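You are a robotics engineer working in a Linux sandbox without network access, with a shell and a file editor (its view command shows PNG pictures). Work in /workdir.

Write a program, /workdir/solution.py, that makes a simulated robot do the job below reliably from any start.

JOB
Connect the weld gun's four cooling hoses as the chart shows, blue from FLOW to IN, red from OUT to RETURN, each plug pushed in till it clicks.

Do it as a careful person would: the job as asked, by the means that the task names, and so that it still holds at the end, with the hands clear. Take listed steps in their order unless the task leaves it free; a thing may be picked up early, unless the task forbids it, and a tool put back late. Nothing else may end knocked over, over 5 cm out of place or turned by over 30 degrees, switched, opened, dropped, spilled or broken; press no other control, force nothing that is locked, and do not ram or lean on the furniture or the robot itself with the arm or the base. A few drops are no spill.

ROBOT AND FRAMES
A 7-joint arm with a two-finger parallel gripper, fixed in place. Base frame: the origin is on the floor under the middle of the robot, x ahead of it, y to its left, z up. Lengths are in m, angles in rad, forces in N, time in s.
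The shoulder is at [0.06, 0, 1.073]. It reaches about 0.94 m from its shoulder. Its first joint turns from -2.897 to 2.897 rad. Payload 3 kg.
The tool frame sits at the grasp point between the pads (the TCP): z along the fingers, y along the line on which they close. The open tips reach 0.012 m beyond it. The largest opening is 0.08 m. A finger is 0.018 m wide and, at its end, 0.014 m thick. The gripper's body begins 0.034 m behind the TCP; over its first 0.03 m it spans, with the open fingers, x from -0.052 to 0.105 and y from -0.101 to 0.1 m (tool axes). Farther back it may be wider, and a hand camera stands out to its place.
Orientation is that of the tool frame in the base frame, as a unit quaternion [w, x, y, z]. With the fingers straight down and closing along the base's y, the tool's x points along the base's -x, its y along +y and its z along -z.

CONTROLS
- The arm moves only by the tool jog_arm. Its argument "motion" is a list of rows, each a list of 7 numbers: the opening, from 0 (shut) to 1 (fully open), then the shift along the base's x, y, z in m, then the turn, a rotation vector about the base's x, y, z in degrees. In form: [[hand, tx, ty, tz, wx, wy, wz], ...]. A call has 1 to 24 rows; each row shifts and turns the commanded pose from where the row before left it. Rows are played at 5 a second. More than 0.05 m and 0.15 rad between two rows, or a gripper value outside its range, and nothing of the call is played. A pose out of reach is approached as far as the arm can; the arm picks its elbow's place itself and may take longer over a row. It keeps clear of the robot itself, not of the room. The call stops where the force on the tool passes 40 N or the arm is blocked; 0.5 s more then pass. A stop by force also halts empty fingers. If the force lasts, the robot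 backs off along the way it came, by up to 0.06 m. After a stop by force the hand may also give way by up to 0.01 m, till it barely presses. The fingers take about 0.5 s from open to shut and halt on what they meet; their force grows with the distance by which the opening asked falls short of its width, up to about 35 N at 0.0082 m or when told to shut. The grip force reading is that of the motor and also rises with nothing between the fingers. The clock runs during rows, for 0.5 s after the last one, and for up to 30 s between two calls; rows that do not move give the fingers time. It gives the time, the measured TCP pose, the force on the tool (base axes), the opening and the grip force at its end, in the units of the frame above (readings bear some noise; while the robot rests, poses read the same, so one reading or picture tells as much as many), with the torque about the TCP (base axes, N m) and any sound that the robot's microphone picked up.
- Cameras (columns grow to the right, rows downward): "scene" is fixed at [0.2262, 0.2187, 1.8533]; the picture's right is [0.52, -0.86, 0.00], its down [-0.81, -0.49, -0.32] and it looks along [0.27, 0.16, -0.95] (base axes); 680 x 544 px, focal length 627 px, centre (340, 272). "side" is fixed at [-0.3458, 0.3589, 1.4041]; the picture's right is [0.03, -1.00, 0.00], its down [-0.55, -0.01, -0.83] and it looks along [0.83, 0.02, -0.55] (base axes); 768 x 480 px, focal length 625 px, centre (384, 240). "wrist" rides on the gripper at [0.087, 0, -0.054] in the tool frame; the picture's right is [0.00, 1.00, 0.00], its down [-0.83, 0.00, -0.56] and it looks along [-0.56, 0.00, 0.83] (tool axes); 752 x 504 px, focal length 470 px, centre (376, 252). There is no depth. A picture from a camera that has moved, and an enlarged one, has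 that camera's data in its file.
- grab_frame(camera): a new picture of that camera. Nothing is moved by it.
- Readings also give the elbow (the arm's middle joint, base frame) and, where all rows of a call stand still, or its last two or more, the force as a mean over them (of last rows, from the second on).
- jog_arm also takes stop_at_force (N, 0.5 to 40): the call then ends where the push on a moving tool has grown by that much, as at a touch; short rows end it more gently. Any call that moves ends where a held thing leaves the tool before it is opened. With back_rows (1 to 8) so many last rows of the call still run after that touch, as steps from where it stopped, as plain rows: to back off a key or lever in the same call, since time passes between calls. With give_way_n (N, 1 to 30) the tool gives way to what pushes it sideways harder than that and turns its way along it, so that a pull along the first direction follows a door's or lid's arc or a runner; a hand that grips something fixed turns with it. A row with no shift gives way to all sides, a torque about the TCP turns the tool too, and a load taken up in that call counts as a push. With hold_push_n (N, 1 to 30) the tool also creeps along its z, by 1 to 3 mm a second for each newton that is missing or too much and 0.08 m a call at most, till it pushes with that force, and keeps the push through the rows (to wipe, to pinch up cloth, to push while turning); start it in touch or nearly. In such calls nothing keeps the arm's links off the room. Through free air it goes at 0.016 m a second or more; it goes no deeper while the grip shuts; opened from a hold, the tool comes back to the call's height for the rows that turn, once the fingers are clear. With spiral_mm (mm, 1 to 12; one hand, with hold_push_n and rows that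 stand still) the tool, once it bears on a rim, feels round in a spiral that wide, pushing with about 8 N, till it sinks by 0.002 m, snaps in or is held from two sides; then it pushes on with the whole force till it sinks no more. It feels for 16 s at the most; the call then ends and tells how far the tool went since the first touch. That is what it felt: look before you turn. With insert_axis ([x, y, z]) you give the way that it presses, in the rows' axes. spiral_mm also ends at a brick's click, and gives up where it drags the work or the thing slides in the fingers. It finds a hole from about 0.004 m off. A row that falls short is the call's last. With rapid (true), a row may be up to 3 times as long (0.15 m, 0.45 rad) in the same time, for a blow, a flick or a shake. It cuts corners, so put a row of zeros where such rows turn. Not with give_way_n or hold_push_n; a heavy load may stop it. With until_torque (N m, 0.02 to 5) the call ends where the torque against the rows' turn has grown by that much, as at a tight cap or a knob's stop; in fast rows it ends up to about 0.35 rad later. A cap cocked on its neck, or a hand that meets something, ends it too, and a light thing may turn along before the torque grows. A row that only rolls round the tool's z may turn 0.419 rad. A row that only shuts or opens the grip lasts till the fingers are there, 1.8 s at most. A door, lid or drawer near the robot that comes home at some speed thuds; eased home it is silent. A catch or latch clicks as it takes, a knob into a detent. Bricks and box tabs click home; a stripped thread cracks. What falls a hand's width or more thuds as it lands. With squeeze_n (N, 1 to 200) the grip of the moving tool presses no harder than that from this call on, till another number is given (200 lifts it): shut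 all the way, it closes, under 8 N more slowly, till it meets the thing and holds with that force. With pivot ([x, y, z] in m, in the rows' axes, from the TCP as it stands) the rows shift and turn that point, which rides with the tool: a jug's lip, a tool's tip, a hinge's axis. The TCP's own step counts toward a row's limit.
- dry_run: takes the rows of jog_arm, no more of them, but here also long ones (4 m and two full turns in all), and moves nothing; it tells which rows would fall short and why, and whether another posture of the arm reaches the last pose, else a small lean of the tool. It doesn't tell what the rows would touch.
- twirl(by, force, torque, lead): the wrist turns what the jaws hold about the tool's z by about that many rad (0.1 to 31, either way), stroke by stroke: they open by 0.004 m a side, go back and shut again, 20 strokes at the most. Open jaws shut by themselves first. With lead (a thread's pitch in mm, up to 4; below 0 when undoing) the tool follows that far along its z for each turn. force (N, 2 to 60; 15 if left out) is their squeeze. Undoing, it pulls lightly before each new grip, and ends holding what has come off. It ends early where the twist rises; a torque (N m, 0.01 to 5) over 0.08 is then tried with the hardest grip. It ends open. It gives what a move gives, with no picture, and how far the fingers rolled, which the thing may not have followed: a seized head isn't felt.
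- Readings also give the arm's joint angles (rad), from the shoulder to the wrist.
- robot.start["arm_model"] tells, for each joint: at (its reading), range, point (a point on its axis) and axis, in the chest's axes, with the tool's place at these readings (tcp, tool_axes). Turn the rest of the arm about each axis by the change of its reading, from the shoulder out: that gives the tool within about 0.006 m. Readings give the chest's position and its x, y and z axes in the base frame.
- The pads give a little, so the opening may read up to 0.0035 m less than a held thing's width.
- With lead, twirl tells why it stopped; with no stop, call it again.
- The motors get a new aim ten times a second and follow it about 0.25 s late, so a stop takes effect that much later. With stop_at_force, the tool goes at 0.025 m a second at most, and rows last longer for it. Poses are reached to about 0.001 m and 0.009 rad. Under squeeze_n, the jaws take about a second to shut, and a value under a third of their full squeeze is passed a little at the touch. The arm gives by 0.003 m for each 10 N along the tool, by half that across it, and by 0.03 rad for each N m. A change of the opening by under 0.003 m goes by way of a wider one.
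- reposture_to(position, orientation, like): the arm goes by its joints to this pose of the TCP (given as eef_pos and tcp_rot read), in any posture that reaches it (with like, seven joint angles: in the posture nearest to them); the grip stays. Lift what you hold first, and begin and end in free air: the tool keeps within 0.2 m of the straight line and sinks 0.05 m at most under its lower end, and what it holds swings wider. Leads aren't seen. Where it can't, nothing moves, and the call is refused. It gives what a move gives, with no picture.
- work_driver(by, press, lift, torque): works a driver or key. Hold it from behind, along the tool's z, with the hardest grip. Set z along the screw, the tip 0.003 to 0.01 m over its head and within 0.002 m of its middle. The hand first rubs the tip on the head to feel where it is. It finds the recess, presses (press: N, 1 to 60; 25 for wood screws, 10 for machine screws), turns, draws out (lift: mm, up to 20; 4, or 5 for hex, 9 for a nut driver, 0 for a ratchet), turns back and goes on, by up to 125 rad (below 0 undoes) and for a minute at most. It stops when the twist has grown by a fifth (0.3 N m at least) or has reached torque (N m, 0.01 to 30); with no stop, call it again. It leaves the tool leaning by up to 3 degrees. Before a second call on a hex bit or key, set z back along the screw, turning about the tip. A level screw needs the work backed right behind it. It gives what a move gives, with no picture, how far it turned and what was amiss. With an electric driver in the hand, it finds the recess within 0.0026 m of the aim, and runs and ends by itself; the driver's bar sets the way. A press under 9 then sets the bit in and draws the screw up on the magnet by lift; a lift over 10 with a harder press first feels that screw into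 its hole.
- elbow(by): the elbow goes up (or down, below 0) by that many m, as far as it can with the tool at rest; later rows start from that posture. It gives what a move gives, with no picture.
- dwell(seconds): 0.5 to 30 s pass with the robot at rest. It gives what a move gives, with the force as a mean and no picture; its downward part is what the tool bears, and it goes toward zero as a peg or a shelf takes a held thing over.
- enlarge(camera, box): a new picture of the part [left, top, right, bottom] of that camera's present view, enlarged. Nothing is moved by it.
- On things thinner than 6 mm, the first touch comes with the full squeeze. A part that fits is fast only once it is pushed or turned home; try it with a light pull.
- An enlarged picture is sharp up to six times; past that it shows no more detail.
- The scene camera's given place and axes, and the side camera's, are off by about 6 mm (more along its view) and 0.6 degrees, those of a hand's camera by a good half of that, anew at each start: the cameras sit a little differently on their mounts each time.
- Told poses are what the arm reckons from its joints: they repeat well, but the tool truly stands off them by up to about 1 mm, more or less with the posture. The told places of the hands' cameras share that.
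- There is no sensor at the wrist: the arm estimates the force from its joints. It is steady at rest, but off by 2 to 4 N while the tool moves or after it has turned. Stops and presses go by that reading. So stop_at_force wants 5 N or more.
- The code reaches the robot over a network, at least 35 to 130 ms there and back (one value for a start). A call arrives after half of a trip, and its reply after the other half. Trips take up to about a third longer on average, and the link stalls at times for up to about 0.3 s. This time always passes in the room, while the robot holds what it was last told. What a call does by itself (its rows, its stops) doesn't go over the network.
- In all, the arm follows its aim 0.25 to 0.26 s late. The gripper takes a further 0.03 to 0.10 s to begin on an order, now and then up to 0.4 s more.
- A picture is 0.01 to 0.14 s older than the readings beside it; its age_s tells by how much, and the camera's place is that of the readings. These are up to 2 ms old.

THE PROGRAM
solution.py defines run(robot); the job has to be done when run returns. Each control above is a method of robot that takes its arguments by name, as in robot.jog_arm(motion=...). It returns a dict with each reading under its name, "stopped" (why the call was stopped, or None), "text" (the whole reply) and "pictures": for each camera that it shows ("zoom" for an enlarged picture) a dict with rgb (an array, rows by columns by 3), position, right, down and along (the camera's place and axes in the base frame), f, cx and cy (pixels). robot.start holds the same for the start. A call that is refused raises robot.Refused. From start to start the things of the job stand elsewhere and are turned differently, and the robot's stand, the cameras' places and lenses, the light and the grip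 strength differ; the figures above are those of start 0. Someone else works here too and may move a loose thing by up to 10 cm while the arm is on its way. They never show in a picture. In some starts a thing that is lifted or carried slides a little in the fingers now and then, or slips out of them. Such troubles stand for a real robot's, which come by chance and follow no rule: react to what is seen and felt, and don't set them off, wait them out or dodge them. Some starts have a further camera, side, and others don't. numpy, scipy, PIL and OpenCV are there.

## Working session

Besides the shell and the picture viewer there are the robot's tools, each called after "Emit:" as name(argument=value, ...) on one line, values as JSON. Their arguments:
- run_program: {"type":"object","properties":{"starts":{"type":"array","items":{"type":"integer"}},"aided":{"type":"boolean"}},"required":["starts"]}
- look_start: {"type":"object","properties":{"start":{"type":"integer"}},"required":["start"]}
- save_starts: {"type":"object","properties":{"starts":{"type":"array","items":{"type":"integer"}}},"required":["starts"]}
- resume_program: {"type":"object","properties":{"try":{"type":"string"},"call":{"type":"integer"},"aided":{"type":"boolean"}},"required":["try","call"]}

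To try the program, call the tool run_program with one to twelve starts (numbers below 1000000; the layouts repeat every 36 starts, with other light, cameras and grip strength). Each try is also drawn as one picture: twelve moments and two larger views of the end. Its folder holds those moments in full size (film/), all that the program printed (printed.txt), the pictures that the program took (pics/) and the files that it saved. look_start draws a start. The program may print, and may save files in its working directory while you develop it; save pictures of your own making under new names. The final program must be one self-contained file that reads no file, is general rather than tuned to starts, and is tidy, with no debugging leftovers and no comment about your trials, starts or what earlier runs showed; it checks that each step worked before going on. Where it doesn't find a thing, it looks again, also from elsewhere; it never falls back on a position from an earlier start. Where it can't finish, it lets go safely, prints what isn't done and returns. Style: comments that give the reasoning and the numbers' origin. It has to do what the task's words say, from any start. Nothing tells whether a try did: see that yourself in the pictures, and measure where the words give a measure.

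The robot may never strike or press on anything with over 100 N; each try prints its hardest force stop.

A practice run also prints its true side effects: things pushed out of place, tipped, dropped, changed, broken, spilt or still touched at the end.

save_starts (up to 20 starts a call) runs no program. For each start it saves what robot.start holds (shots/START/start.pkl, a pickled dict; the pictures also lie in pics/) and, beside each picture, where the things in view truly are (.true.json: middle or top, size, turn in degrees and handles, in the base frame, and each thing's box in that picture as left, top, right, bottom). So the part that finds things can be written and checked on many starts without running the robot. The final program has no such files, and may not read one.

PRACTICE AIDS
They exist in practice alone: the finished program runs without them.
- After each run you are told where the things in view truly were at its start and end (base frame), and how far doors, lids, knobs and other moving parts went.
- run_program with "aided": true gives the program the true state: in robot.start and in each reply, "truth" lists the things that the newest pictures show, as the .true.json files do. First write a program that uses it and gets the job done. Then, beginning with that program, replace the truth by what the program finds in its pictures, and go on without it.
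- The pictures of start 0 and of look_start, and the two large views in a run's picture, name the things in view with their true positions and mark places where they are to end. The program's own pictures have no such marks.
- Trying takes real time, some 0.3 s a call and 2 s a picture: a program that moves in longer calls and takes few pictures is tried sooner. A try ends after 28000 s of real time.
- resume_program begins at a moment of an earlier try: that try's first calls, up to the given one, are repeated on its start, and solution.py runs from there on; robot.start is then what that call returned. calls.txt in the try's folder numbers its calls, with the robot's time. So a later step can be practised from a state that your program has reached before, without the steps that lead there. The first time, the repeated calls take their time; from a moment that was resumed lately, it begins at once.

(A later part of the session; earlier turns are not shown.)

```bash
cd /workdir && cat src/50_arm.py src/60_bench.py
```

```text
# ----------------------------------------------------------------------- arm
class Arm:
    """The robot's controls, in terms of poses: (place of the TCP, tool axes as columns)."""

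    def __init__(self, robot):
        self.robot, self.reading = robot, robot.start
        self.opening = min(robot.start["width"], FULL_OPENING)
        self.calibrate(np.zeros(7))

    def calibrate(self, offsets):
        """Sets the joints' offsets, and from them the tool's true pose at the latest reading."""
        self.offsets, self.lines = offsets, joint_lines(self.robot.start["arm_model"], self.reading)
        told = Rotation.from_quat(np.roll(self.reading["tcp_rot"], -1)).as_matrix()
        self.place, self.axes = corrected(np.array(self.reading["eef_pos"]), told, self.lines, offsets)

    def call(self, control, **arguments):
        try:
            reply = getattr(self.robot, control)(**arguments)
        except self.robot.Refused as refusal:
            raise Trouble("%s was refused: %s" % (control, refusal)) from refusal
        self.reading = {**self.reading, **reply}
        self.calibrate(self.offsets)
        dev_reply(control, reply)  #DEV
        return reply

    def path(self, poses, step, swing=8.0):
        """The present pose, then the way through these in steps of so many m and degrees at most."""
        path = [(self.place, self.axes)]
        for next_place, next_axes in poses:
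            place, axes = path[-1]
            shift, twist = next_place - place, rotvec(next_axes @ axes.T)
            count = int(max(norm(shift) / step, np.degrees(norm(twist)) / swing)) + 1
            path += [(place + shift * share, Rotation.from_rotvec(twist * share).as_matrix() @ axes)
                     for share in np.arange(1, count + 1) / count]
        return path

    def rows(self, path):
        return [[self.opening / FULL_OPENING, *(b[0] - a[0]).tolist(),
                 *np.degrees(rotvec(b[1] @ a[1].T)).tolist()] for a, b in zip(path, path[1:])]

    def still(self, count):
        return [[self.opening / FULL_OPENING] + [0.0] * 6] * count

    def is_at(self, pose, within):
        return (norm(self.place - pose[0]) < within
                and norm(rotvec(pose[1] @ self.axes.T)) < min(15 * within, 0.1))

    def move(self, *poses, step=0.04, **guard):
        """Goes through the poses, by that many m a row, and comes to rest at the last.

        A row out of reach ends its call, so each call is reckoned from where the tool stands.
        """
        ahead, shortfalls = [*poses, poses[-1]], 0
        while ahead:
            path = self.path(ahead, step)
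            reply = self.call("jog_arm", motion=self.rows(path)[:MOST_ROWS], **guard)
            if reply["stopped"]:
                raise Trouble("a move was cut short: " + reply["stopped"])
            short = re.search(r"out of reach.*?row (\d+)", reply["text"])
            ahead = path[MOST_ROWS + 1:]
            if short:
                if self.is_at(poses[-1], 0.012):
                    return
                shortfalls += 1
                if shortfalls > 4:
                    raise OutOfReach("the arm couldn't follow its way")
                ahead = path[int(short[1]) + 2:] or path[-1:]             # cut the corner

    def settle(self, pose):
        """Makes sure that the tool stands at this pose."""
        for allowed in (0.0006, 0.0008, 0.002, 0.003):
            if self.is_at(pose, allowed):
                return
            self.move(pose, step=0.005)
        raise OutOfReach("the arm fell short of its pose")

    def free_wrist(self):
        """Gives the sixth joint room, if it is bent back nearly to its end (-0.58). With the
        hand more upright the elbow can go aside, and from there the wrist bends forward."""
        if self.reading["joint angles"][5] < -0.47:
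            print("free wrist", self.reading["joint angles"])  #DEV
            upright = turn(np.cross(self.axes[:, 2], -UP), 28) @ self.axes
            self.move((self.place + 0.03 * UP - 0.03 * self.axes[:, 2], upright), step=0.01)
            self.call("elbow", by=-0.04)

    def feel_to(self, pose):
        """Goes slowly toward the pose and ends at a touch; tells how far short it ended."""
        step = max(0.003, norm(pose[0] - self.place) / (MOST_ROWS - 1))
        self.call("jog_arm", motion=self.rows(self.path([pose], step)), stop_at_force=TOUCH)
        return norm(self.place - pose[0])

    def reaches(self, poses):
        try:
            reply = self.call("dry_run", motion=self.rows(self.path(poses, 4.0, 360.0)))
        except Trouble:                   # a way too long to be tried is too long to be taken
            print("dry refused")  #DEV
            return False
        return "would fall short" not in reply["text"]

    def grip(self, opening):
        self.opening = opening
        return self.call("jog_arm", motion=self.still(2))["width"]

    def picture(self, camera="wrist"):
        return {**self.call("grab_frame", camera=camera)["pictures"][camera], "joint lines": self.lines}

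    def close_up(self, box):
        return {**self.call("enlarge", camera="wrist", box=box)["pictures"]["zoom"], "joint lines": self.lines}

    def square_up(self, toward, z):
        """Takes a plain posture, elbow up and fingers down, at that height and toward a point.

        Rows let the elbow drift, so each piece of work begins from here.
        """
        facing = bearing(toward - SHOULDER)
        place = at_height(SHOULDER + 0.45 * level(facing), z)
        axes = np.array([-level(facing), level(facing + 90), -UP]).T
        try:
            self.call("reposture_to", position=place.tolist(),
                      orientation=np.roll(Rotation.from_matrix(axes).as_quat(), 1).tolist(),
                      like=[float(np.radians(facing)), -0.2, 0.0, 2.3, 0.0, 0.9, 0.0])
        except Trouble:
            self.move((place, axes))


# --------------------------------------------------------------------- bench
# The units, measured in close-ups, as boxes (left, right, front, back, height) about the
# middle of each unit's sockets.
UNIT_BOXES = {
    ("FLOW 1", "RETURN 2"): [(-0.058, 0.058, -0.058, 0.044, 0.037),       # blocks
                             (-0.094, -0.058, -0.048, 0.034, 0.026),      # supply pipes
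                             (-0.068, 0.068, -0.068, 0.056, 0.005)],      # plate
    ("transformer IN", "transformer OUT"): [(-0.079, 0.030, -0.053, 0.053, 0.060),     # case
                                            (-0.102, -0.079, -0.040, 0.030, 0.035),    # lugs
                                            (-0.090, 0.040, -0.064, 0.060, 0.005)],    # plate
    ("gun IN", "gun OUT"): [(-0.047, 0.047, -0.026, 0.018, 0.043),        # block
                            (0.047, 0.176, -0.013, 0.013, 0.040),         # tube
                            (0.154, 0.172, -0.011, 0.007, 0.082),         # electrode
                            (-0.057, 0.158, -0.040, 0.036, 0.005)]}       # plate


def hand_boxes(opening):
    """The hand as boxes (low corner, high corner) in the tool frame, fingertips first."""
    y = opening / 2
    return np.array([((-0.009, y, -0.010), (0.009, y + 0.014, 0.012)),
                     ((-0.009, -y - 0.014, -0.010), (0.009, -y, 0.012)),
                     ((-0.011, y, -0.037), (0.011, y + 0.026, -0.010)),          # fingers' roots
                     ((-0.011, -y - 0.026, -0.037), (0.011, -y, -0.010)),
                     ((-0.020, -0.102, -0.060), (0.020, 0.102, -0.036)),         # body
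                     ((-0.030, -0.102, -0.105), (0.030, 0.102, -0.060)),
                     ((-0.052, -0.015, -0.090), (-0.020, 0.015, -0.051)),        # box at its back
                     ((0.020, -0.013, -0.090), (0.109, 0.013, -0.066)),          # camera and stalk
                     ((0.076, -0.013, -0.066), (0.100, 0.013, -0.054)),
                     ((-0.065, -0.065, -0.260), (0.065, 0.065, -0.105))])        # wrist


def box_bottoms(pose, boxes):
    upward = pose[1][2]
    return pose[0][2] + np.minimum(boxes[:, 0] * upward, boxes[:, 1] * upward).sum(1)


def gap(pose, boxes, balls):
    """Least distance from the hand's boxes to balls (x, y, z, radius); below 0 they overlap."""
    local = (balls[:, :3] - pose[0]) @ pose[1]
    near = norm(local) < 0.28
    beyond = np.maximum(boxes[:, :1] - local[near], local[near] - boxes[:, 1:])
    distance = norm(np.maximum(beyond, 0)) + np.minimum(beyond.max(-1), 0)
    return np.min(distance - balls[near, 3], initial=1.0)


def as_balls(points, radius):
    points = np.reshape(points, (-1, 3))
    return np.c_[points, np.full(len(points), radius)]


class Bench:
    """The sockets, the bench's height and directions, and what stands fixed on it."""

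    def __init__(self, sockets):
        self.sockets = sockets
        self.z = float(np.mean([p[2] - SOCKET_HEIGHT[n.split()[0]] for n, p in sockets.items()]))
        self.front = bearing(sockets["FLOW 2"] + sockets["RETURN 2"] - sockets["FLOW 1"] - sockets["RETURN 1"]) - 90
        self.right, self.ahead = level(self.front + 90), -level(self.front)
        self.middle = at_height((sockets["FLOW 1"] + sockets["RETURN 2"]) / 2, self.z)
        axes, points = np.array([self.right, self.ahead, UP]), []
        for (one, other), boxes in UNIT_BOXES.items():
            for left, right, front, back, height in boxes:
                spans = (np.linspace(a, b, int((b - a) / 0.015) + 2) for a, b in ((left, right), (front, back)))
                grid = np.array(list(itertools.product(*spans, np.arange(height, 0, -0.022))))
                points.append(at_height((sockets[one] + sockets[other]) / 2, self.z) + grid @ axes)
        # The chart stands 0.07 or more behind the manifold and leans back by about 1 in 2.
        points.append([self.point(u, 0.07 + 0.5 * h, h)
                       for u in np.arange(-0.28, 0.29, 0.02) for h in np.arange(0.03, 0.28, 0.02)])
        self.fixed = np.vstack([as_balls(np.vstack(points), 0.0),
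                                as_balls([p - UP * d for p in sockets.values() for d in (0.008, 0.018)], 0.0135)])

    def point(self, rightward, ahead, height=0.0):
        return self.middle + rightward * self.right + ahead * self.ahead + height * UP

    def by_front(self, degrees):
        """The bearing, counted so that a swing between two such passes the bench's front."""
        return self.front + wrap(degrees - self.front)

    def crowding(self, poses, plugs, least=0.003):
        """A cost for taking these poses among those plugs; infinite where the hand would hit.

        Units, chart and seated plugs must be missed. Hoses and loose plugs give way, so
        brushing them only costs: more with the fingers, which might pinch them, and most
        just over a seated plug, where a hose is too stiff to be pushed aside.
        """
        boxes = hand_boxes(OPEN)
        bodies = np.linspace(-0.026, 0.006, 5)
        hard = np.vstack([self.fixed, as_balls([p.along(bodies) for p in plugs if p.socket], PLUG_RADIUS)])
        soft = np.vstack([as_balls([p.along(bodies) for p in plugs if not p.socket], PLUG_RADIUS),
                          *(as_balls(p.hose, HOSE_RADIUS) for p in plugs)])
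        roots = as_balls([p.along(np.linspace(-0.056, -0.034, 5)) for p in plugs if p.socket], HOSE_RADIUS)
        room = min(min(gap(p, boxes, hard), box_bottoms(p, boxes[2:]).min() - self.z) for p in poses)
        if room < least:
            return np.inf
        return (ramp(-room, -0.015, -0.003)
                + 4.0 * ramp(-min(gap(p, boxes, roots) for p in poses), -0.005, 0.007)
                + 3.0 * ramp(-min(gap(p, boxes[:2], soft) for p in poses), -0.003, 0.003)
                + 1.5 * ramp(-min(gap(p, boxes[2:], soft) for p in poses), -0.008, 0.02))
```

```bash
cd /workdir && cat src/65_eyes.py src/68_plan.py
```

```text
# ------------------------------------------------------------------- looking
class Eyes:
    """Takes the hand camera round, and tells what its pictures show."""

    def __init__(self, arm):
        self.arm = arm
        self.cast, self.calibration = (0.0, 0.0), np.zeros(13)
        self.views = []                   # of the latest look round

    def view(self, picture):
        return View(picture, self.cast, self.calibration)

    def look(self, target, offset, facing):
        """A picture of the target from that offset, with its lower edge on that bearing."""
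        eye = target + offset
        out = at_height(eye - SHOULDER, 0.0)
        eye = eye + unit(out) * (np.clip(norm(out), 0.24, 0.56) - norm(out))      # in easy reach
        along = unit(target - eye)
        right = unit(np.cross(along, np.cross(level(facing + 90), along)))
        axes = np.array([right, np.cross(along, right), along]).T @ LENS_AXES.T
        self.arm.opening = FULL_OPENING
        with contextlib.suppress(OutOfReach):         # a picture from near there does as well
            self.arm.move(*[(eye - axes @ LENS, axes)] * 4, step=0.048)   # repeated, to stand still
        return self.arm.picture()

    def look_from(self, target, toward, rise, distance):
        """A view of the target from that bearing, that many degrees up and that far off."""
        return self.view(self.look(target, distance * turn(level(toward - 90), rise) @ level(toward), toward + 180))

    def first_looks(self):
        """Pictures to look for the hoses in: the fixed cameras', then the hand's all round."""
        for camera in ("scene", "side"):
            if camera in self.arm.robot.start["pictures"]:
                yield self.arm.picture(camera)
        for facing in (0, 45, -45, 90, -90):
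            target = at_height(SHOULDER + 0.55 * level(facing), FOOT_LEVEL)
            self.arm.square_up(target, FOOT_LEVEL + TRAVEL)
            yield self.look(target, 0.5 * UP - 0.2 * level(facing), facing)

    def survey(self):
        """Finds and measures the sockets, which stand behind the hoses; returns the Bench."""
        z, sightings = FOOT_LEVEL + SOCKET_HEIGHT["gun"], []
        for first in self.first_looks():
            strip = hose_strip(View(first, colour_cast(first["rgb"])))
            if strip is None:
                continue
            middle, facing = strip
            ahead, right = level(facing), level(facing - 90)
            self.arm.square_up(middle, FOOT_LEVEL + TRAVEL)
            for spots in (((-0.17, 0.12), (0, 0.12), (0.17, 0.12)), ((0.3, 0.2), (0, 0.2), (-0.3, 0.2))):
                pictures = [self.look(middle + u * right + v * ahead, 0.4 * UP - 0.2 * ahead, facing)
                            for u, v in spots]
                self.cast = colour_cast(pictures[1]["rgb"])
                sightings += [(view, socket_marks(view, z)) for view in map(self.view, pictures)]
                marks = [(view.on_level(pixel, z), colour) for view, found in sightings for pixel, colour in found]
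                rough = name_sockets(marks)
                if rough is not None:
                    return self.measure_sockets(Bench(rough), sightings, z)
        raise Trouble("the sockets weren't found")

    def measure_sockets(self, rough, sightings, z):
        """Adds close views from both sides, also with the elbow down, as it is when seating."""
        for side in (1, -1):
            self.arm.square_up(rough.middle, rough.z + TRAVEL)
            for rightward, swing, rise, distance in ((-0.1, 55, 58, 0.3), (0.1, 55, 58, 0.3), (0, 70, 40, 0.36),
                                                     (0, 0, 48, 0.3), (0, -40, 50, 0.3)):
                view = self.look_from(at_height(rough.point(side * rightward, 0), z),
                                      rough.front + side * swing, rise, distance)
                sightings.append((view, socket_marks(view, z)))
                if swing == 70:           # from here the elbow goes down on the far side
                    self.arm.call("elbow", by=-0.14)
                    view = self.view(self.arm.picture())
                    sightings.append((view, socket_marks(view, z)))
        sockets, self.calibration, support = adjust(sightings, rough.sockets)
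        self.arm.calibrate(self.calibration[6:])
        dev_survey(self, Bench(sockets), support)  #DEV
        if support < 3:
            raise Trouble("a socket showed in too few views to be measured")
        return Bench(sockets)

    def look_round(self, bench, rightward):
        """Adds three views of that part of the bench, from the corners of a triangle."""
        arm, focus = self.arm, bench.point(rightward, -0.08, 0.06)
        arm.square_up(focus, bench.z + TRAVEL)
        for offset in ((-0.16, -0.27, 0.42), (0.0, -0.10, 0.48), (0.16, -0.27, 0.42)):
            view = self.view(self.look(focus, bench.point(*offset) - bench.middle, bench.front + 180))
            for low, high in hand_boxes(FULL_OPENING)[:4]:
                view.hide(arm.place + np.array(list(itertools.product(*zip(low, high)))) @ arm.axes.T)
            self.views.append(view)
        arm.square_up(focus, bench.z + TRAVEL)

    def plugs(self, bench, seated):
        """The seated plugs and all others in the latest views, with their hoses and mates."""
        plugs = seated + [p for c in ("red", "blue") for p in find_plugs(self.views, c, bench.z, seated)]
        for plug in plugs:
            plug.hose = trace_hose(self.views, plug, bench.z)
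        pair_up(plugs)
        for _, *pair in CHART:
            ends = [p for p in seated if p.socket in pair]
            if len(ends) == 1 and ends[0].mate is None:
                plugs += filter(None, [plug_at_end(self.views, ends[0], bench.z)])
                pair_up(plugs)
        dev_plugs(self, bench, plugs)  #DEV
        return plugs

    def is_gone(self, plug):
        """Whether the latest views have this plug's sleeve in frame, and most lack its colour."""
        sleeve = plug.along(np.linspace(-0.027, -0.012, 6))
        shares = [v.sample(plug.colour, sleeve).mean() for v in self.views if v.sample("seen", sleeve).min() > 0.99]
        return len(shares) > 1 and np.median(shares) < 0.2

    def proud(self, bench, seated):
        """Those of the seated plugs that stand out of their sockets, seen from low down.
        A plug that is home but leans with its hose reads within about 1 mm."""
        views = [self.look_from(bench.point(0, 0, 0.07), bench.front + swing, 42, 0.4) for swing in (-40, 0, 40)]
        self.arm.square_up(bench.middle, bench.z + TRAVEL)
        gaps = [[gap for gap in (proud_by(v, plug) for v in views) if gap is not None] for plug in seated]
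        print("   PROUD", [(p.socket, (np.array(g) * 1000).round(1).tolist()) for p, g in zip(seated, gaps)])  #DEV
        return [plug for plug, found in zip(seated, gaps) if len(found) > 1 and np.median(found) > 0.0013]

    def second_look(self, bench, plug):
        """Measures the plug anew from just above it; tells whether it is still there."""
        view = self.view(self.arm.picture())
        earlier = [v for v in self.views if plug_score(v, plug.colour, plug.place, plug.way) > 0.5]
        found = fit_plug([view] + earlier, plug, bench.z)
        print("   refit", ((found.place - plug.place) * 1000).round(1), round(angle(plug.way, found.way), 1), plug_score(view, found.colour, found.place, found.way))  #DEV
        if plug_score(view, found.colour, found.place, found.way) < 0.25 or norm(found.place - plug.place) > 0.007:
            return False
        plug.place, plug.way = found.place, found.way
        return True

    def hold(self, colour):
        """How the plug sits in the hand, from an enlarged picture of the pads' tips, or None."""
        arm, camera = self.arm, self.views[-1]
        usual = Hold(SLANTS[0])
        seam = (usual.place - COLLAR * usual.way - LENS) @ LENS_AXES - self.calibration[:3]
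        box = camera.centre + camera.f * (seam[:2] + np.outer([-1, 1], [0.030, 0.020])) / seam[2]
        box = np.clip(box, 0, camera.yellow.shape[::-1]).astype(int).ravel().tolist()
        picture = arm.close_up(box)
        # An upright plug is in the hand's shade: brighten it, so that its colours tell.
        rgb = np.asarray(picture["rgb"], np.float32)
        rows, columns = (slice(size * 2 // 5, size * 3 // 5) for size in rgb.shape[:2])
        view = self.view({**picture, "rgb": rgb * (130 / max(rgb[rows, columns].mean(), 10))})
        hold = held_plug(view, colour, arm.place, arm.axes)
        dev_hold(self, hold)  #DEV
        return hold if ON_PLUG[0] < arm.reading["width"] < ON_PLUG[1] else None


# ------------------------------------------------------------------ planning
def stance(place, heading, dip, side):
    """A held plug's place and attitude (see Hold.pose) as one vector, so they can be blended."""
    return np.r_[place, heading, dip, side]


def between(stances):
    """The stances after the first, with halfway ones, so that no turn is over 180 degrees."""
    return [a + (b - a) * share for a, b in zip(stances, stances[1:]) for share in (0.5, 1.0)]


def stretch(pose):
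    """The least distance from shoulder to wrist at this pose. By the arm model the wrist is
    0.207 behind the TCP and 0.088 off the tool's axis, and 0.719 at most from the shoulder."""
    x, y, z = (pose[0] - SHOULDER) @ pose[1]
    return np.hypot(np.hypot(x, y) - 0.088, z - 0.207)


def retreat(pose, side, share=1.0):
    """The open hand's way off a seated plug: out to its own side, from under the hoses."""
    return pose[0] + share * (0.09 * level(side) + 0.05 * UP), pose[1]


class Pick:
    """A way to take a plug: at that slant in the hand, and spun about its axis by that much."""

    def __init__(self, bench, plug, slant, spin):
        self.plug, self.spin, self.cost = plug, spin, 0.0
        place, heading, dip = plug.place, bearing(plug.way), 90 - angle(plug.way, -UP)
        if abs(dip) < 10 and abs(plug.along(-0.018)[2] - bench.z - PLUG_RADIUS) < 0.003:
            place, dip = at_height(place, bench.z + PLUG_RADIUS), 0.0             # it lies flat
        elif dip > 80 and len(plug.hose):
            heading, dip = bearing(place - plug.hose[len(plug.hose) // 2]), 90.0  # it stands
        # The last joint's range is centred on the camera 45 degrees off the robot's bearing.
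        centre = bench.by_front(bearing(SHOULDER - place)) + 45
        side = centre + wrap(heading + spin - centre)
        self.begin = stance(place, side - spin, dip, side)
        # Take the plug as deep between the pads as the bench lets the fingertips go.
        deep = Hold(slant, DEEPEST)
        pose = deep.pose(self.begin)
        sunk = max(bench.z - box_bottoms(pose, hand_boxes(OPEN)[:2]).min(), 0)
        shallow = DEEPEST + sunk / max(pose[1][2] @ deep.toward_hand, 0.01)
        self.hold = Hold(slant, shallow)
        self.place, self.axes = self.hold.pose(self.begin)
        self.possible = shallow < SHALLOWEST and angle(self.axes[:, 2], -UP) < 65
        closing = self.axes[:, 1]         # coming in across it, no finger sweeps the plug
        self.way_out = unit(UP - closing * closing[2] + 0.5 * self.axes @ self.hold.toward_hand)
        self.way_in = [(at_height(self.pose(HOVER)[0], bench.z + TRAVEL), self.axes), self.pose(HOVER)]
        self.lifted = self.begin + stance(LIFT * UP, 0, 0, 0)

    def pose(self, off=0.0):
        return self.place + self.way_out * off, self.axes


class Planner:
    """Chooses grips and ways among the plugs and hoses as they were last seen."""

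    def __init__(self, arm, bench, plugs):
        self.arm, self.bench, self.plugs = arm, bench, plugs

    def others(self, plug):
        """What is in the way of work on this plug's hose: the other hoses, and its seated end."""
        own = [p for p in (plug, plug.mate) if p is not None]
        return ([p for p in self.plugs if p not in own]
                + [Plug(p.colour, p.place, p.way, p.socket) for p in own if p.socket])

    def picks(self, plug, others, slants=SLANTS, spins=range(-120, 121, 15)):
        """The ways to take this plug that leave the hand room, each with its cost."""
        found = [Pick(self.bench, plug, slant, spin) for slant in slants for spin in spins]
        found = [pick for pick in found if pick.possible]
        for pick in found:
            poses = [pick.pose(off) for off in (0, 0.02, 0.05, HOVER)]
            # A hand that presses on the plug's own hose tips the plug away from the pads.
            own = min(gap(pose, hand_boxes(OPEN), as_balls(plug.hose, HOSE_RADIUS)) for pose in poses)
            pick.cost = (self.bench.crowding(poses, others) + 1.5 * ramp(-own, -0.003, 0.012)
                         + abs(slants[0] - pick.hold.slant) / 10 + (pick.spin / 90) ** 2)
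        return [pick for pick in found if pick.cost < np.inf]

    def lay_bearings(self, first, second, others):
        """(cost, bearing) for leaving a hose's free end while its other one is in `first`:
        best in the open in front of the units, even if it strays, and toward the second socket."""
        bench = self.bench
        toward = bench.by_front(bearing(bench.sockets[second] - bench.sockets[first]))

        def cost(aim):
            total = abs(aim - toward) / 90
            for way in aim + np.array([-15, 0, 15]):
                place = at_height(bench.sockets[first] + FREE_REACH * level(way), bench.z + 0.013)
                total += min(bench.crowding([Hold(SLANTS[0]).pose(stance(place, way, 45, way))], others), 5) / 3
            return total

        return [(cost(aim), aim) for aim in bench.front + np.sign(toward - bench.front) * np.arange(20, 61, 10)]

    def turns_about(self, first, last):
        """Whether a hanging hose passes the units' side as its plug's heading goes first to last."""
        return (first - self.bench.front) * (last - self.bench.front) < 0

    def carry(self, pick, socket, heading, dip, side):
        """Stances from the pick to just over the socket, where the plug is to come in on
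        that heading and dip. The spin (side less heading) never passes 180 degrees on the way,
        for there the hand would sweep its own hose along."""
        bench, goal, mate = self.bench, self.bench.sockets[socket], pick.plug.mate
        place, (first, _, first_side) = pick.lifted[:3], pick.lifted[3:]
        last = side - wrap(side - heading)

        def high(point, height, *attitude):
            return stance(at_height(point, bench.z + height), *attitude)

        if mate is not None and mate.socket:
            # Go round the seated end by the front, and come in from the hand's side.
            near = goal + 0.06 * level(side)
            halfway = np.mean([bench.by_front(bearing(p - mate.place)) for p in (place, near)])
            way = [high(place, SWING, first, 50, first_side),
                   high(mate.place + 0.18 * level(halfway), SWING, (first + last) / 2, dip, (first_side + side) / 2),
                   high(near, SWING, last, dip + 5, side)]
        else:
            way = [high(place - 0.08 * level(first), CRANE, first, 40, first_side)]
            if self.turns_about(first, last):
                # Turn well in front of the units, the hose hanging steeply so that it misses them.
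                spot = bench.point(((place + goal) / 2 - bench.middle) @ bench.right, -0.25)
                way += [high(spot, CRANE + 0.08, first, 15, first),
                        high(spot, CRANE + 0.08, last, 25, (last + side) / 2)]
            # Set the hanging end down at its place first, then go on to the socket.
            near = goal - (FREE_REACH - HANG_REACH) * level(last) + 0.02 * level(side)
            way += [high(near, CRANE, last, dip, side), high(near, 0.16, last, (dip + 85) / 2, side)]
        return [pick.lifted, *way, stance(goal + POISE * UP, last, 90, side)]

    def route(self, pick, hold, socket, headings, lead=()):
        """The carry with most room at the socket that the arm can follow after the poses in
        `lead`, or None. `headings` are the (cost, heading) on which the hose may come in."""
        bench, goal, others = self.bench, self.bench.sockets[socket], self.others(pick.plug)
        options = {}
        for side, (extra, heading), dip in itertools.product(bench.front + np.arange(-100, 101, 5),
                                                             headings, (55, 75)):
            home, spin = hold.pose(stance(goal, 0, 90, side)), abs(wrap(side - heading))
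            if spin > 135 or stretch(home) > 0.716:       # the hand in its hose's way, or too far
                continue
            stances = self.carry(pick, socket, heading, dip, side)
            poses = [*map(hold.pose, between(stances)), (home[0] - 0.003 * UP, home[1])]
            cost = (bench.crowding([*poses[-3:-1], home, retreat(home, side, 0.5)], others)
                    + extra + 0.5 * (spin / 90) ** 4 + 0.5 * (wrap(side - bearing(SHOULDER - goal)) / 90) ** 2
                    + 2 * ramp(stretch(home), 0.69, 0.716)
                    # A steeper plug takes the wrist off the shoulder, so the elbow needn't go back.
                    + (dip - 55) / 50 + ramp(-stretch(hold.pose(stances[-3])), -0.42, -0.35))
            if cost < np.inf:
                options[side, heading, dip] = [cost, stances, poses]
        for _ in range(min(len(options), 12)):
            best = min(options, key=lambda key: options[key][0])
            cost, stances, poses = options.pop(best)
            print("   route side %.0f heading %.0f dip %d cost %.2f stretch %.3f of %d" % (best[0] - bench.front - 90, wrap(best[1] - bench.front - 90), best[2], cost, stretch(poses[-1]), len(options) + 1))  #DEV
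            if self.arm.reaches([*lead, *poses]):
                return stances
            for key, option in options.items():           # next try something unlike this
                option[0] += 0.2 * np.sum(np.abs(np.subtract(key, best)) < 8)
        return None

    def way_to_seated(self, plug):
        """(side, poses) that bring the open hand round a plug in its socket, or None."""
        others, options = [p for p in self.plugs if p is not plug], []
        for slant, side in itertools.product((42, 48), self.bench.front + np.arange(-100, 101, 5)):
            home = Hold(slant, DEEPEST).pose(stance(plug.place, 0, 90, side))
            poses = [retreat(home, side, share) for share in (1.0, 0.6, 0.3, 0.0)]
            above = at_height(poses[0][0], self.bench.z + TRAVEL), home[1]
            cost = self.bench.crowding(poses, others) + (wrap(side - bearing(SHOULDER - plug.place)) / 90) ** 2
            options.append((cost, side, [above, *poses]))
        return next(((side, poses) for cost, side, poses in sorted(options, key=lambda option: option[0])
                     if cost < np.inf and self.arm.reaches(poses)), None)

    def open_spot(self, plug, others):
        """(cost, Plug): a loose plug as it would lie with most room round it, near where it is.
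        The free strip of bench runs from 0.12 to 0.29 in front of the manifold's middle."""
        bench, found = self.bench, []
        outward = 1 if (plug.place - plug.hose[-1]) @ bench.right > 0 else -1
        for pull, ahead in itertools.product((0.0, 0.06, 0.12), np.arange(-0.14, -0.25, -0.025)):
            rightward = np.clip((plug.place - bench.middle) @ bench.right + outward * pull, -0.42, 0.42)
            spot = Plug(plug.colour, bench.point(rightward, ahead, PLUG_RADIUS), outward * bench.right)
            place, axes = Pick(bench, spot, SLANTS[0], 0).pose()
            room = bench.crowding([(place + stray * bench.ahead, axes) for stray in (-0.012, 0, 0.012)], others)
            distance = norm(spot.place - plug.place)
            found.append((min(room, 6) + 3 * distance + 2 * (distance < 0.025), spot))
        return min(found, key=lambda option: option[0])

    def draws(self, plug, partner):
        """Ways to draw this plug's hose into the open, as (pick, end stance).

        The upright hand takes the hose itself, if need be askew; it fits where the slanting
        one doesn't. A loose plug goes to an open spot, a half-seated hose round its socket.
        """
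        bench, others, count, found = self.bench, self.others(plug), len(plug.hose), []
        if plug.socket:
            extra, aim = min(self.lay_bearings(plug.socket, partner, others))
        else:
            extra, spot = self.open_spot(plug, others)
        for k in range(count // 2, count - 2, 2) if plug.socket else range(1, count // 2 + 1, 2):
            point, along, share = plug.hose[k], unit(plug.hose[k + 1] - plug.hose[k - 1]), k / count
            if point[2] < bench.z + 0.01:
                point, along = at_height(point, bench.z + 0.004), level(bearing(along))
            if plug.socket:
                # About the arch that a half-seated hose takes by itself, so it springs little.
                end = at_height(plug.place + 0.25 * share * level(aim), bench.z + 0.035 + 0.3 * (1 - share))
                swing, slack = wrap(aim - bearing(along)), 1 - share
            else:
                end = spot.along(-norm(plug.place - point)) + 0.004 * UP
                swing, slack = wrap(bearing(spot.way) - bearing(plug.place - point)), share
            for skew, flip in itertools.product((0, -20, 20, -40, 40), (0, 180)):
                way = turn(UP, skew + flip) @ along
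                slants = np.clip(90 - angle(way, -UP) + np.array([0, 20, -20, 40]), -20, 40)
                for pick in self.picks(Plug(plug.colour, point + GRIP_BACK * way, way), others, slants, (0,)):
                    pick.cost += angle(pick.axes[:, 2], -UP) / 20
                    pick.cost += extra + 3 * slack + abs(skew) / 40       # a near end follows best
                    heading, dip, side = pick.begin[3:] + np.array([1, 0, 1]) * (swing - skew / 2)
                    way = turn(UP, heading - pick.begin[3]) @ pick.plug.way
                    found.append((pick, stance(end + GRIP_BACK * way, heading, dip, side)))
        return found
```

```bash
cd /workdir && cat src/70_job.py; cat dev/hooks.py
```

```text
# ----------------------------------------------------------------------- job
class Job:
    def __init__(self, robot):
        self.arm = Arm(robot)
        self.eyes = Eyes(self.arm)
        self.bench = None
        self.clicked = set()              # sockets whose plug was heard to click home
        self.pressed = set()              # sockets whose plug was pushed home a second time
        self.misses = []                  # places where a grip came to nothing
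        self.dead_ends = 0                # looks in a row that showed nothing to take
        self.trail = []                   # poses that the thing in the hand has come along

    def work(self):
        """Seats plug after plug, each from a fresh look, so a step that fails is planned anew."""
        self.bench = self.eyes.survey()
        for _ in range(30):               # eight plugs, and room for moved and dropped ones
            try:
                step = self.next_step()
                print("==", step, self.arm.reading["time"])  #DEV
                if step is not None:
                    self.connect(*step)
                elif self.inspect():
                    return
            except Trouble as trouble:
                print("trying again:", trouble)
                self.let_go()
                if self.dead_ends > 3:
                    raise
        raise Trouble("too many steps failed")

    def next_step(self):
        """(colour, socket, the socket for its hose's other end); half-seated hoses first."""
        steps = [(colour, socket, partner) for colour, *pair in CHART
                 for socket, partner in (pair, pair[::-1]) if socket not in self.clicked]
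        return min(steps, key=lambda step: step[2] not in self.clicked, default=None)

    def look_round(self, rightward):
        """Looks at that part of the bench, checks the seated plugs and returns a Planner."""
        self.eyes.look_round(self.bench, rightward)
        seated = [Plug(colour, self.bench.sockets[name], -UP, name)
                  for colour, *pair in CHART for name in pair if name in self.clicked]
        gone = {plug.socket for plug in seated if self.eyes.is_gone(plug)}
        if gone:
            self.clicked -= gone
            raise Trouble("no plug shows any more in " + ", ".join(sorted(gone)))
        return Planner(self.arm, self.bench, self.eyes.plugs(self.bench, seated))

    def missed(self, place):
        return sum(norm(place - miss) < 0.02 for miss in self.misses)

    def connect(self, colour, socket, partner):
        """Seats in the socket the free end of the partner's hose, or an end of a loose one."""
        bench, anchored = self.bench, partner in self.clicked
        inward = bench.by_front(bearing(bench.sockets[socket] - bench.sockets[partner]))
        # A free end lies between its two sockets. Of loose plugs, one that already points the
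        # way the hose is to come in needn't be turned about; the outer ones have most room.
        middle = ((bench.sockets[socket] + bench.sockets[partner]) / 2 - bench.middle) @ bench.right
        first = middle if anchored else 0.2 * np.sign(inward - bench.front)
        first *= (1.0, 1.6, 0.4)[self.dead_ends % 3]      # after a dead end, look from elsewhere
        self.eyes.views = []
        for rightward, limit in ((first, 4.0 if anchored else 1.5), (-first, 7.0)):
            planner = self.look_round(rightward)
            ends = [p for p in planner.plugs if p.colour == colour and not p.socket
                    and (p.mate and p.mate.socket) == (partner if anchored else None)]
            picks = [pick for p in ends for pick in planner.picks(p, planner.others(p))]
            for pick in picks:
                pick.cost += 1.5 * self.missed(pick.plug.place)
            # Where a finger would land on another hose, it is better to draw this one out first.
            picks = [pick for pick in picks if pick.cost < (5.0 if anchored else 3.5) + 2 * self.dead_ends]
            for pick in picks:
                pick.cost += 2 * (not anchored and planner.turns_about(pick.begin[3], inward))
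            print("   picks", [(planner.plugs.index(p.plug), p.hold.slant, p.spin, round(float(p.cost), 2)) for p in sorted(picks, key=lambda p: p.cost)[:4]])  #DEV
            for pick in sorted((p for p in picks if p.cost < limit), key=lambda p: p.cost)[:10]:
                lead = [*pick.way_in, pick.pose(), pick.hold.pose(pick.lifted)]
                if self.arm.reaches(lead):
                    headings = [(0.0, inward)] if anchored else [
                        (cost, aim + 180) for cost, aim in planner.lay_bearings(socket, partner,
                                                                                planner.others(pick.plug))]
                    if planner.route(pick, pick.hold, socket, headings, lead):
                        return self.fetch(planner, pick, socket, headings)
        hoses = [p for p in planner.plugs if p.socket == partner] if anchored else ends
        return self.draw_out(planner, hoses, socket)

    def fetch(self, planner, pick, socket, headings):
        """Takes the plug, after a last look in case it was moved, and carries and seats it."""
        arm, plug = self.arm, pick.plug
        self.misses.append(plug.place)                    # till it is seated
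        arm.opening = OPEN
        arm.move(*pick.way_in)
        if not self.eyes.second_look(self.bench, plug):
            raise Trouble("the plug is no longer where it was seen")
        pick = Pick(self.bench, plug, pick.hold.slant, pick.spin)
        self.take(pick, ON_PLUG)
        hold = self.eyes.hold(plug.colour)
        if hold is None:
            raise Trouble("no plug shows squarely between the pads")
        stances = planner.route(pick, hold, socket, headings)
        if stances is None:
            raise Trouble("the plug sits in the hand so that it can't be seated")
        self.carry([hold.pose(s) for s in between(stances)])
        self.seat(plug.colour, hold, socket, stances[-1][5], planner.others(plug))
        self.misses, self.dead_ends = [], 0

    def take(self, pick, widths):
        arm = self.arm
        arm.move(pick.pose(0.03), step=0.015)
        if arm.feel_to(pick.pose()) > 0.004:
            raise Trouble("the hand met something on its way down")
        if not widths[0] < arm.grip(0.0) < widths[1]:
            raise Trouble("the fingers shut to %.1f mm, not on one plug or hose" % (arm.reading["width"] * 1000))
        self.trail = [pick.pose()]
        self.carry([pick.hold.pose(pick.lifted)], stop_at_force=SNAG)

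    def carry(self, poses, **guard):
        self.trail += poses
        self.arm.move(*poses, step=0.025, **guard)

    def remeasure(self, colour, hold, goal, side):
        """How the plug sits now, over its socket; it may have slid in the pads on the way.
        A changed reading is taken again before another background, till two agree."""
        found = [hold]
        for swing in (0, 4, -4, 8):
            if swing:
                self.arm.move(found[-1].pose(stance(goal + (POISE + 0.015) * UP, 0, 90, side + swing)), step=0.01)
            hold = self.eyes.hold(colour)
            if hold is not None:
                if any(norm(hold.place - other.place) < 0.002 for other in found):
                    return hold
                found.append(hold)
        raise Trouble("no plug shows squarely between the pads")

    def seat(self, colour, hold, socket, side, others):
        """Stands the held plug over the socket, pushes it in till it clicks and leaves it."""
        arm, goal = self.arm, self.bench.sockets[socket]

        def upright(height):
            return hold.pose(stance(goal + height * UP, 0, 90, side))

        for _ in range(3):
            arm.free_wrist()
            arm.settle(upright(POISE))
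            hold = self.remeasure(colour, hold, goal, side)
            if self.bench.crowding([upright(0.0)], others, least=0.0005) == np.inf:
                raise Trouble("the plug has slid so that the hand has no room at " + socket)
            arm.settle(upright(NIPPLE + 0.004))
            clicked = self.push()
            print("   SEAT", socket, ((arm.place + arm.axes @ hold.place - goal) * 1000).round(1), arm.reading.get("the tool went since the first touch"), arm.reading["force"])  #DEV
            if clicked:
                self.clicked.add(socket)
                return self.leave(side)
            if arm.reading["width"] < ON_PLUG[0]:
                raise Trouble("the plug left the fingers at " + socket)
            arm.move((arm.place + (NIPPLE + 0.004) * UP, arm.axes), step=0.005)
        raise Trouble("the plug didn't click into " + socket)

    def push(self):
        """Pushes the held plug down, feeling for the bore; tells whether it clicked and stayed."""
        reply = self.arm.call("jog_arm", motion=self.arm.still(4), hold_push_n=PUSH, spiral_mm=5,
                              insert_axis=[0, 0, -1])
        return "snap" in str(reply.get("heard")).rpartition("pop")[2]

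    def leave(self, side):
        arm, self.trail = self.arm, []
        arm.grip(OPEN)
        place, axes = retreat((arm.place, arm.axes), side)
        inward = 0.04 * level(bearing(SHOULDER - place))                  # or the arm may be stretched
        with contextlib.suppress(OutOfReach):
            arm.move((place, axes), step=0.02)
        arm.move((at_height(arm.place + inward, self.bench.z + TRAVEL), axes), step=0.03)

    def inspect(self):
        """Whether all plugs are home. A tug at a hose can draw one out a little without a
        sound; such a one is pushed home again."""
        arm, self.eyes.views = self.arm, []
        planner = self.look_round(0.0)
        for plug in self.eyes.proud(self.bench, [p for p in planner.plugs if p.socket]):
            way = None if plug.socket in self.pressed else planner.way_to_seated(plug)
            if way is None:
                print("the plug in %s may not be quite home" % plug.socket)
                continue
            self.pressed.add(plug.socket)
            side, poses = way
            print("press", plug.socket, round(side - self.bench.front - 90))  #DEV
            arm.opening = OPEN
            arm.move(*poses[:3], step=0.025)
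            if arm.feel_to(poses[-1]) < 0.004 and ON_PLUG[0] < arm.grip(0.0) < ON_PLUG[1]:
                self.push()
            self.leave(side)
            return False
        return True

    def draw_out(self, planner, plugs, socket):
        """Moves one of these plugs' hoses into the open, since no plug can be taken as it lies."""
        arm = self.arm
        draws = [draw for plug in plugs for draw in planner.draws(plug, socket)]
        for pick, end in sorted(draws, key=lambda d: d[0].cost + 2 * self.missed(d[0].plug.place))[:20]:
            z = max(pick.begin[2], end[2], self.bench.z + 0.04) + 0.08            # clears the units
            poses = [pick.hold.pose(np.r_[at_height(s, z), s[3:]]) for s in (pick.begin, (pick.begin + end) / 2, end)]
            poses.append(pick.hold.pose(end + stance(0.02 * UP, 0, 0, 0)))
            if arm.reaches([*pick.way_in, pick.pose(), *poses, pick.hold.pose(end)]):
                print("draw", uvh(self.bench, pick.begin[:3]), pick.begin[3:].round(), uvh(self.bench, end[:3]), end[3:].round(), pick.hold.slant, pick.cost)  #DEV
                self.misses.append(pick.plug.place)
                arm.opening = OPEN
                arm.move(*pick.way_in)
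                self.take(pick, ON_HOSE)
                self.carry(poses, stop_at_force=SNAG)
                arm.feel_to(pick.hold.pose(end))
                self.trail = []
                arm.grip(OPEN)
                # A hose that springs back clings to a finger; it comes off on the way back.
                back = [(place - 0.05 * axes[:, 2], axes) for place, axes in poses[::-1]]
                arm.move(*back, step=0.025, stop_at_force=SNAG)
                return self.let_go()
        self.misses, self.dead_ends = [], self.dead_ends + 1
        raise Trouble("no hose for %s can be seen where the hand can take it" % socket)

    def let_go(self):
        """Takes what the hand still holds back to where it lay, opens and goes up clear."""
        arm, trail = self.arm, self.trail
        self.trail = []
        if trail and arm.reading["width"] > ON_HOSE[0]:
            here = int(np.argmin([norm(place - arm.place) + 0.1 * norm(rotvec(axes @ arm.axes.T))
                                  for place, axes in trail]))
            with contextlib.suppress(Trouble):
                arm.move(*trail[max(here - 1, 1):0:-1], step=0.025, stop_at_force=SNAG)
                arm.feel_to((trail[0][0] + 0.003 * UP, trail[0][1]))
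        arm.grip(max(OPEN, arm.opening))
        with contextlib.suppress(Trouble):
            if arm.place[2] < self.bench.z + SWING:
                arm.feel_to((arm.place - 0.06 * arm.axes[:, 2] + 0.02 * UP, arm.axes))
            self.rise_free()

    def rise_free(self):
        """Goes up by feel. A hose that is felt to hang on the fingers is shaken off, with
        them wide open and pointing down."""
        arm = self.arm
        for _ in range(3):
            arm.feel_to((at_height(arm.place, max(arm.place[2], self.bench.z + TRAVEL + 0.05)), arm.axes))
            if not arm.reading["stopped"]:
                return
            print("hooked")  #DEV
            arm.opening = FULL_OPENING
            place = arm.place + 0.05 * level(bearing(arm.reading["force"]))
            axes = turn(np.cross(arm.axes[:, 2], -UP) + 1e-9, angle(arm.axes[:, 2], -UP)) @ arm.axes
            arm.move(*[(place, turn(UP, twist) @ axes) for twist in (0, 80, -80, 0)])


def run(robot):
    job = Job(robot)
    try:
        job.work()
    except Trouble as trouble:
        print("giving up:", trouble)
    left = ["%s hose %s - %s" % hose for hose in CHART if not job.clicked.issuperset(hose[1:])]
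    print("not done: " + "; ".join(left) if left else "all four hoses are connected")


import pickle
np.set_printoptions(suppress=True, linewidth=200)
_N = [0]
def dev_reply(control, r):
    _N[0] += 1
    extra = {k: v for k, v in r.items() if k in ('heard',) or 'reach' in k}
    if control == 'dry_run':
        if 'would fall short' in r['text']: print('      dry', _N[0], r['text'][:110].replace('\n', ' '))
    elif (r.get('stopped') and 'sank' not in r['stopped']) or (extra and extra != {'heard': 'snap'}):
        print('      call', _N[0], r.get('time'), control, (r.get('stopped') or '')[:90], extra, r.get('force'), r.get('eef_pos'))
    elif control == 'jog_arm' and norm(r['force']) > 11 and not r.get('stopped'):
        print('      call', _N[0], 'force', r['force'])
def uvh(b, p): return (np.array([b.right, b.ahead, UP]) @ (p - b.middle) * 1000).round().astype(int)
def dev_survey(eyes, b, support):
    print(' survey', b.middle.round(4), round(b.front, 1), (eyes.calibration * 1000).round(1), support, np.round(eyes.cast, 2))
    pickle.dump((b.sockets, eyes.calibration, eyes.cast), open('survey.pkl', 'wb'))
_K = [0]
def dev_plugs(eyes, b, plugs):
    _K[0] += 1
    print('  look', _K[0], 'call', _N[0])
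    for i, p in enumerate(plugs):
        if p.socket and p.mate and p.mate.socket: continue
        print('    ', i, p.colour, p.socket or '%s head %.0f dip %.0f sc %.2f' % (uvh(b, p.place), wrap(bearing(p.way) - b.front - 90), 90 - angle(p.way, -UP), p.score), *(('mate', plugs.index(p.mate)) if p.mate else ('end', uvh(b, p.hose[-1]))))
    if eyes.arm is not None:
        pickle.dump(([p.socket for p in plugs if p.socket], [v.told_place for v in eyes.views], [(p.colour, p.place, p.way, p.socket, p.hose) for p in plugs]), open('look%02d.pkl' % _K[0], 'wb'))
def dev_hold(eyes, h):
    print('   hold', _N[0], h and 'slant %.1f back %.1f shallow %.1f y %.1f res %.2f' % (h.slant, h.place @ h.way * 1000, -h.place @ h.toward_hand * 1000, h.raw[0][1] * 1000, h.raw[1]), eyes.arm.reading['width'], np.round(eyes.arm.reading['joint angles'], 1))
_run = run
def run(robot):
    import io
    buf = io.StringIO()
    try:
        with contextlib.redirect_stdout(buf): _run(robot)
    finally:
        open('log.txt', 'w').write(buf.getvalue())
        print('\n'.join([l[:110] for l in buf.getvalue().split('\n') if l[:1] not in ' ='][-8:]))
```

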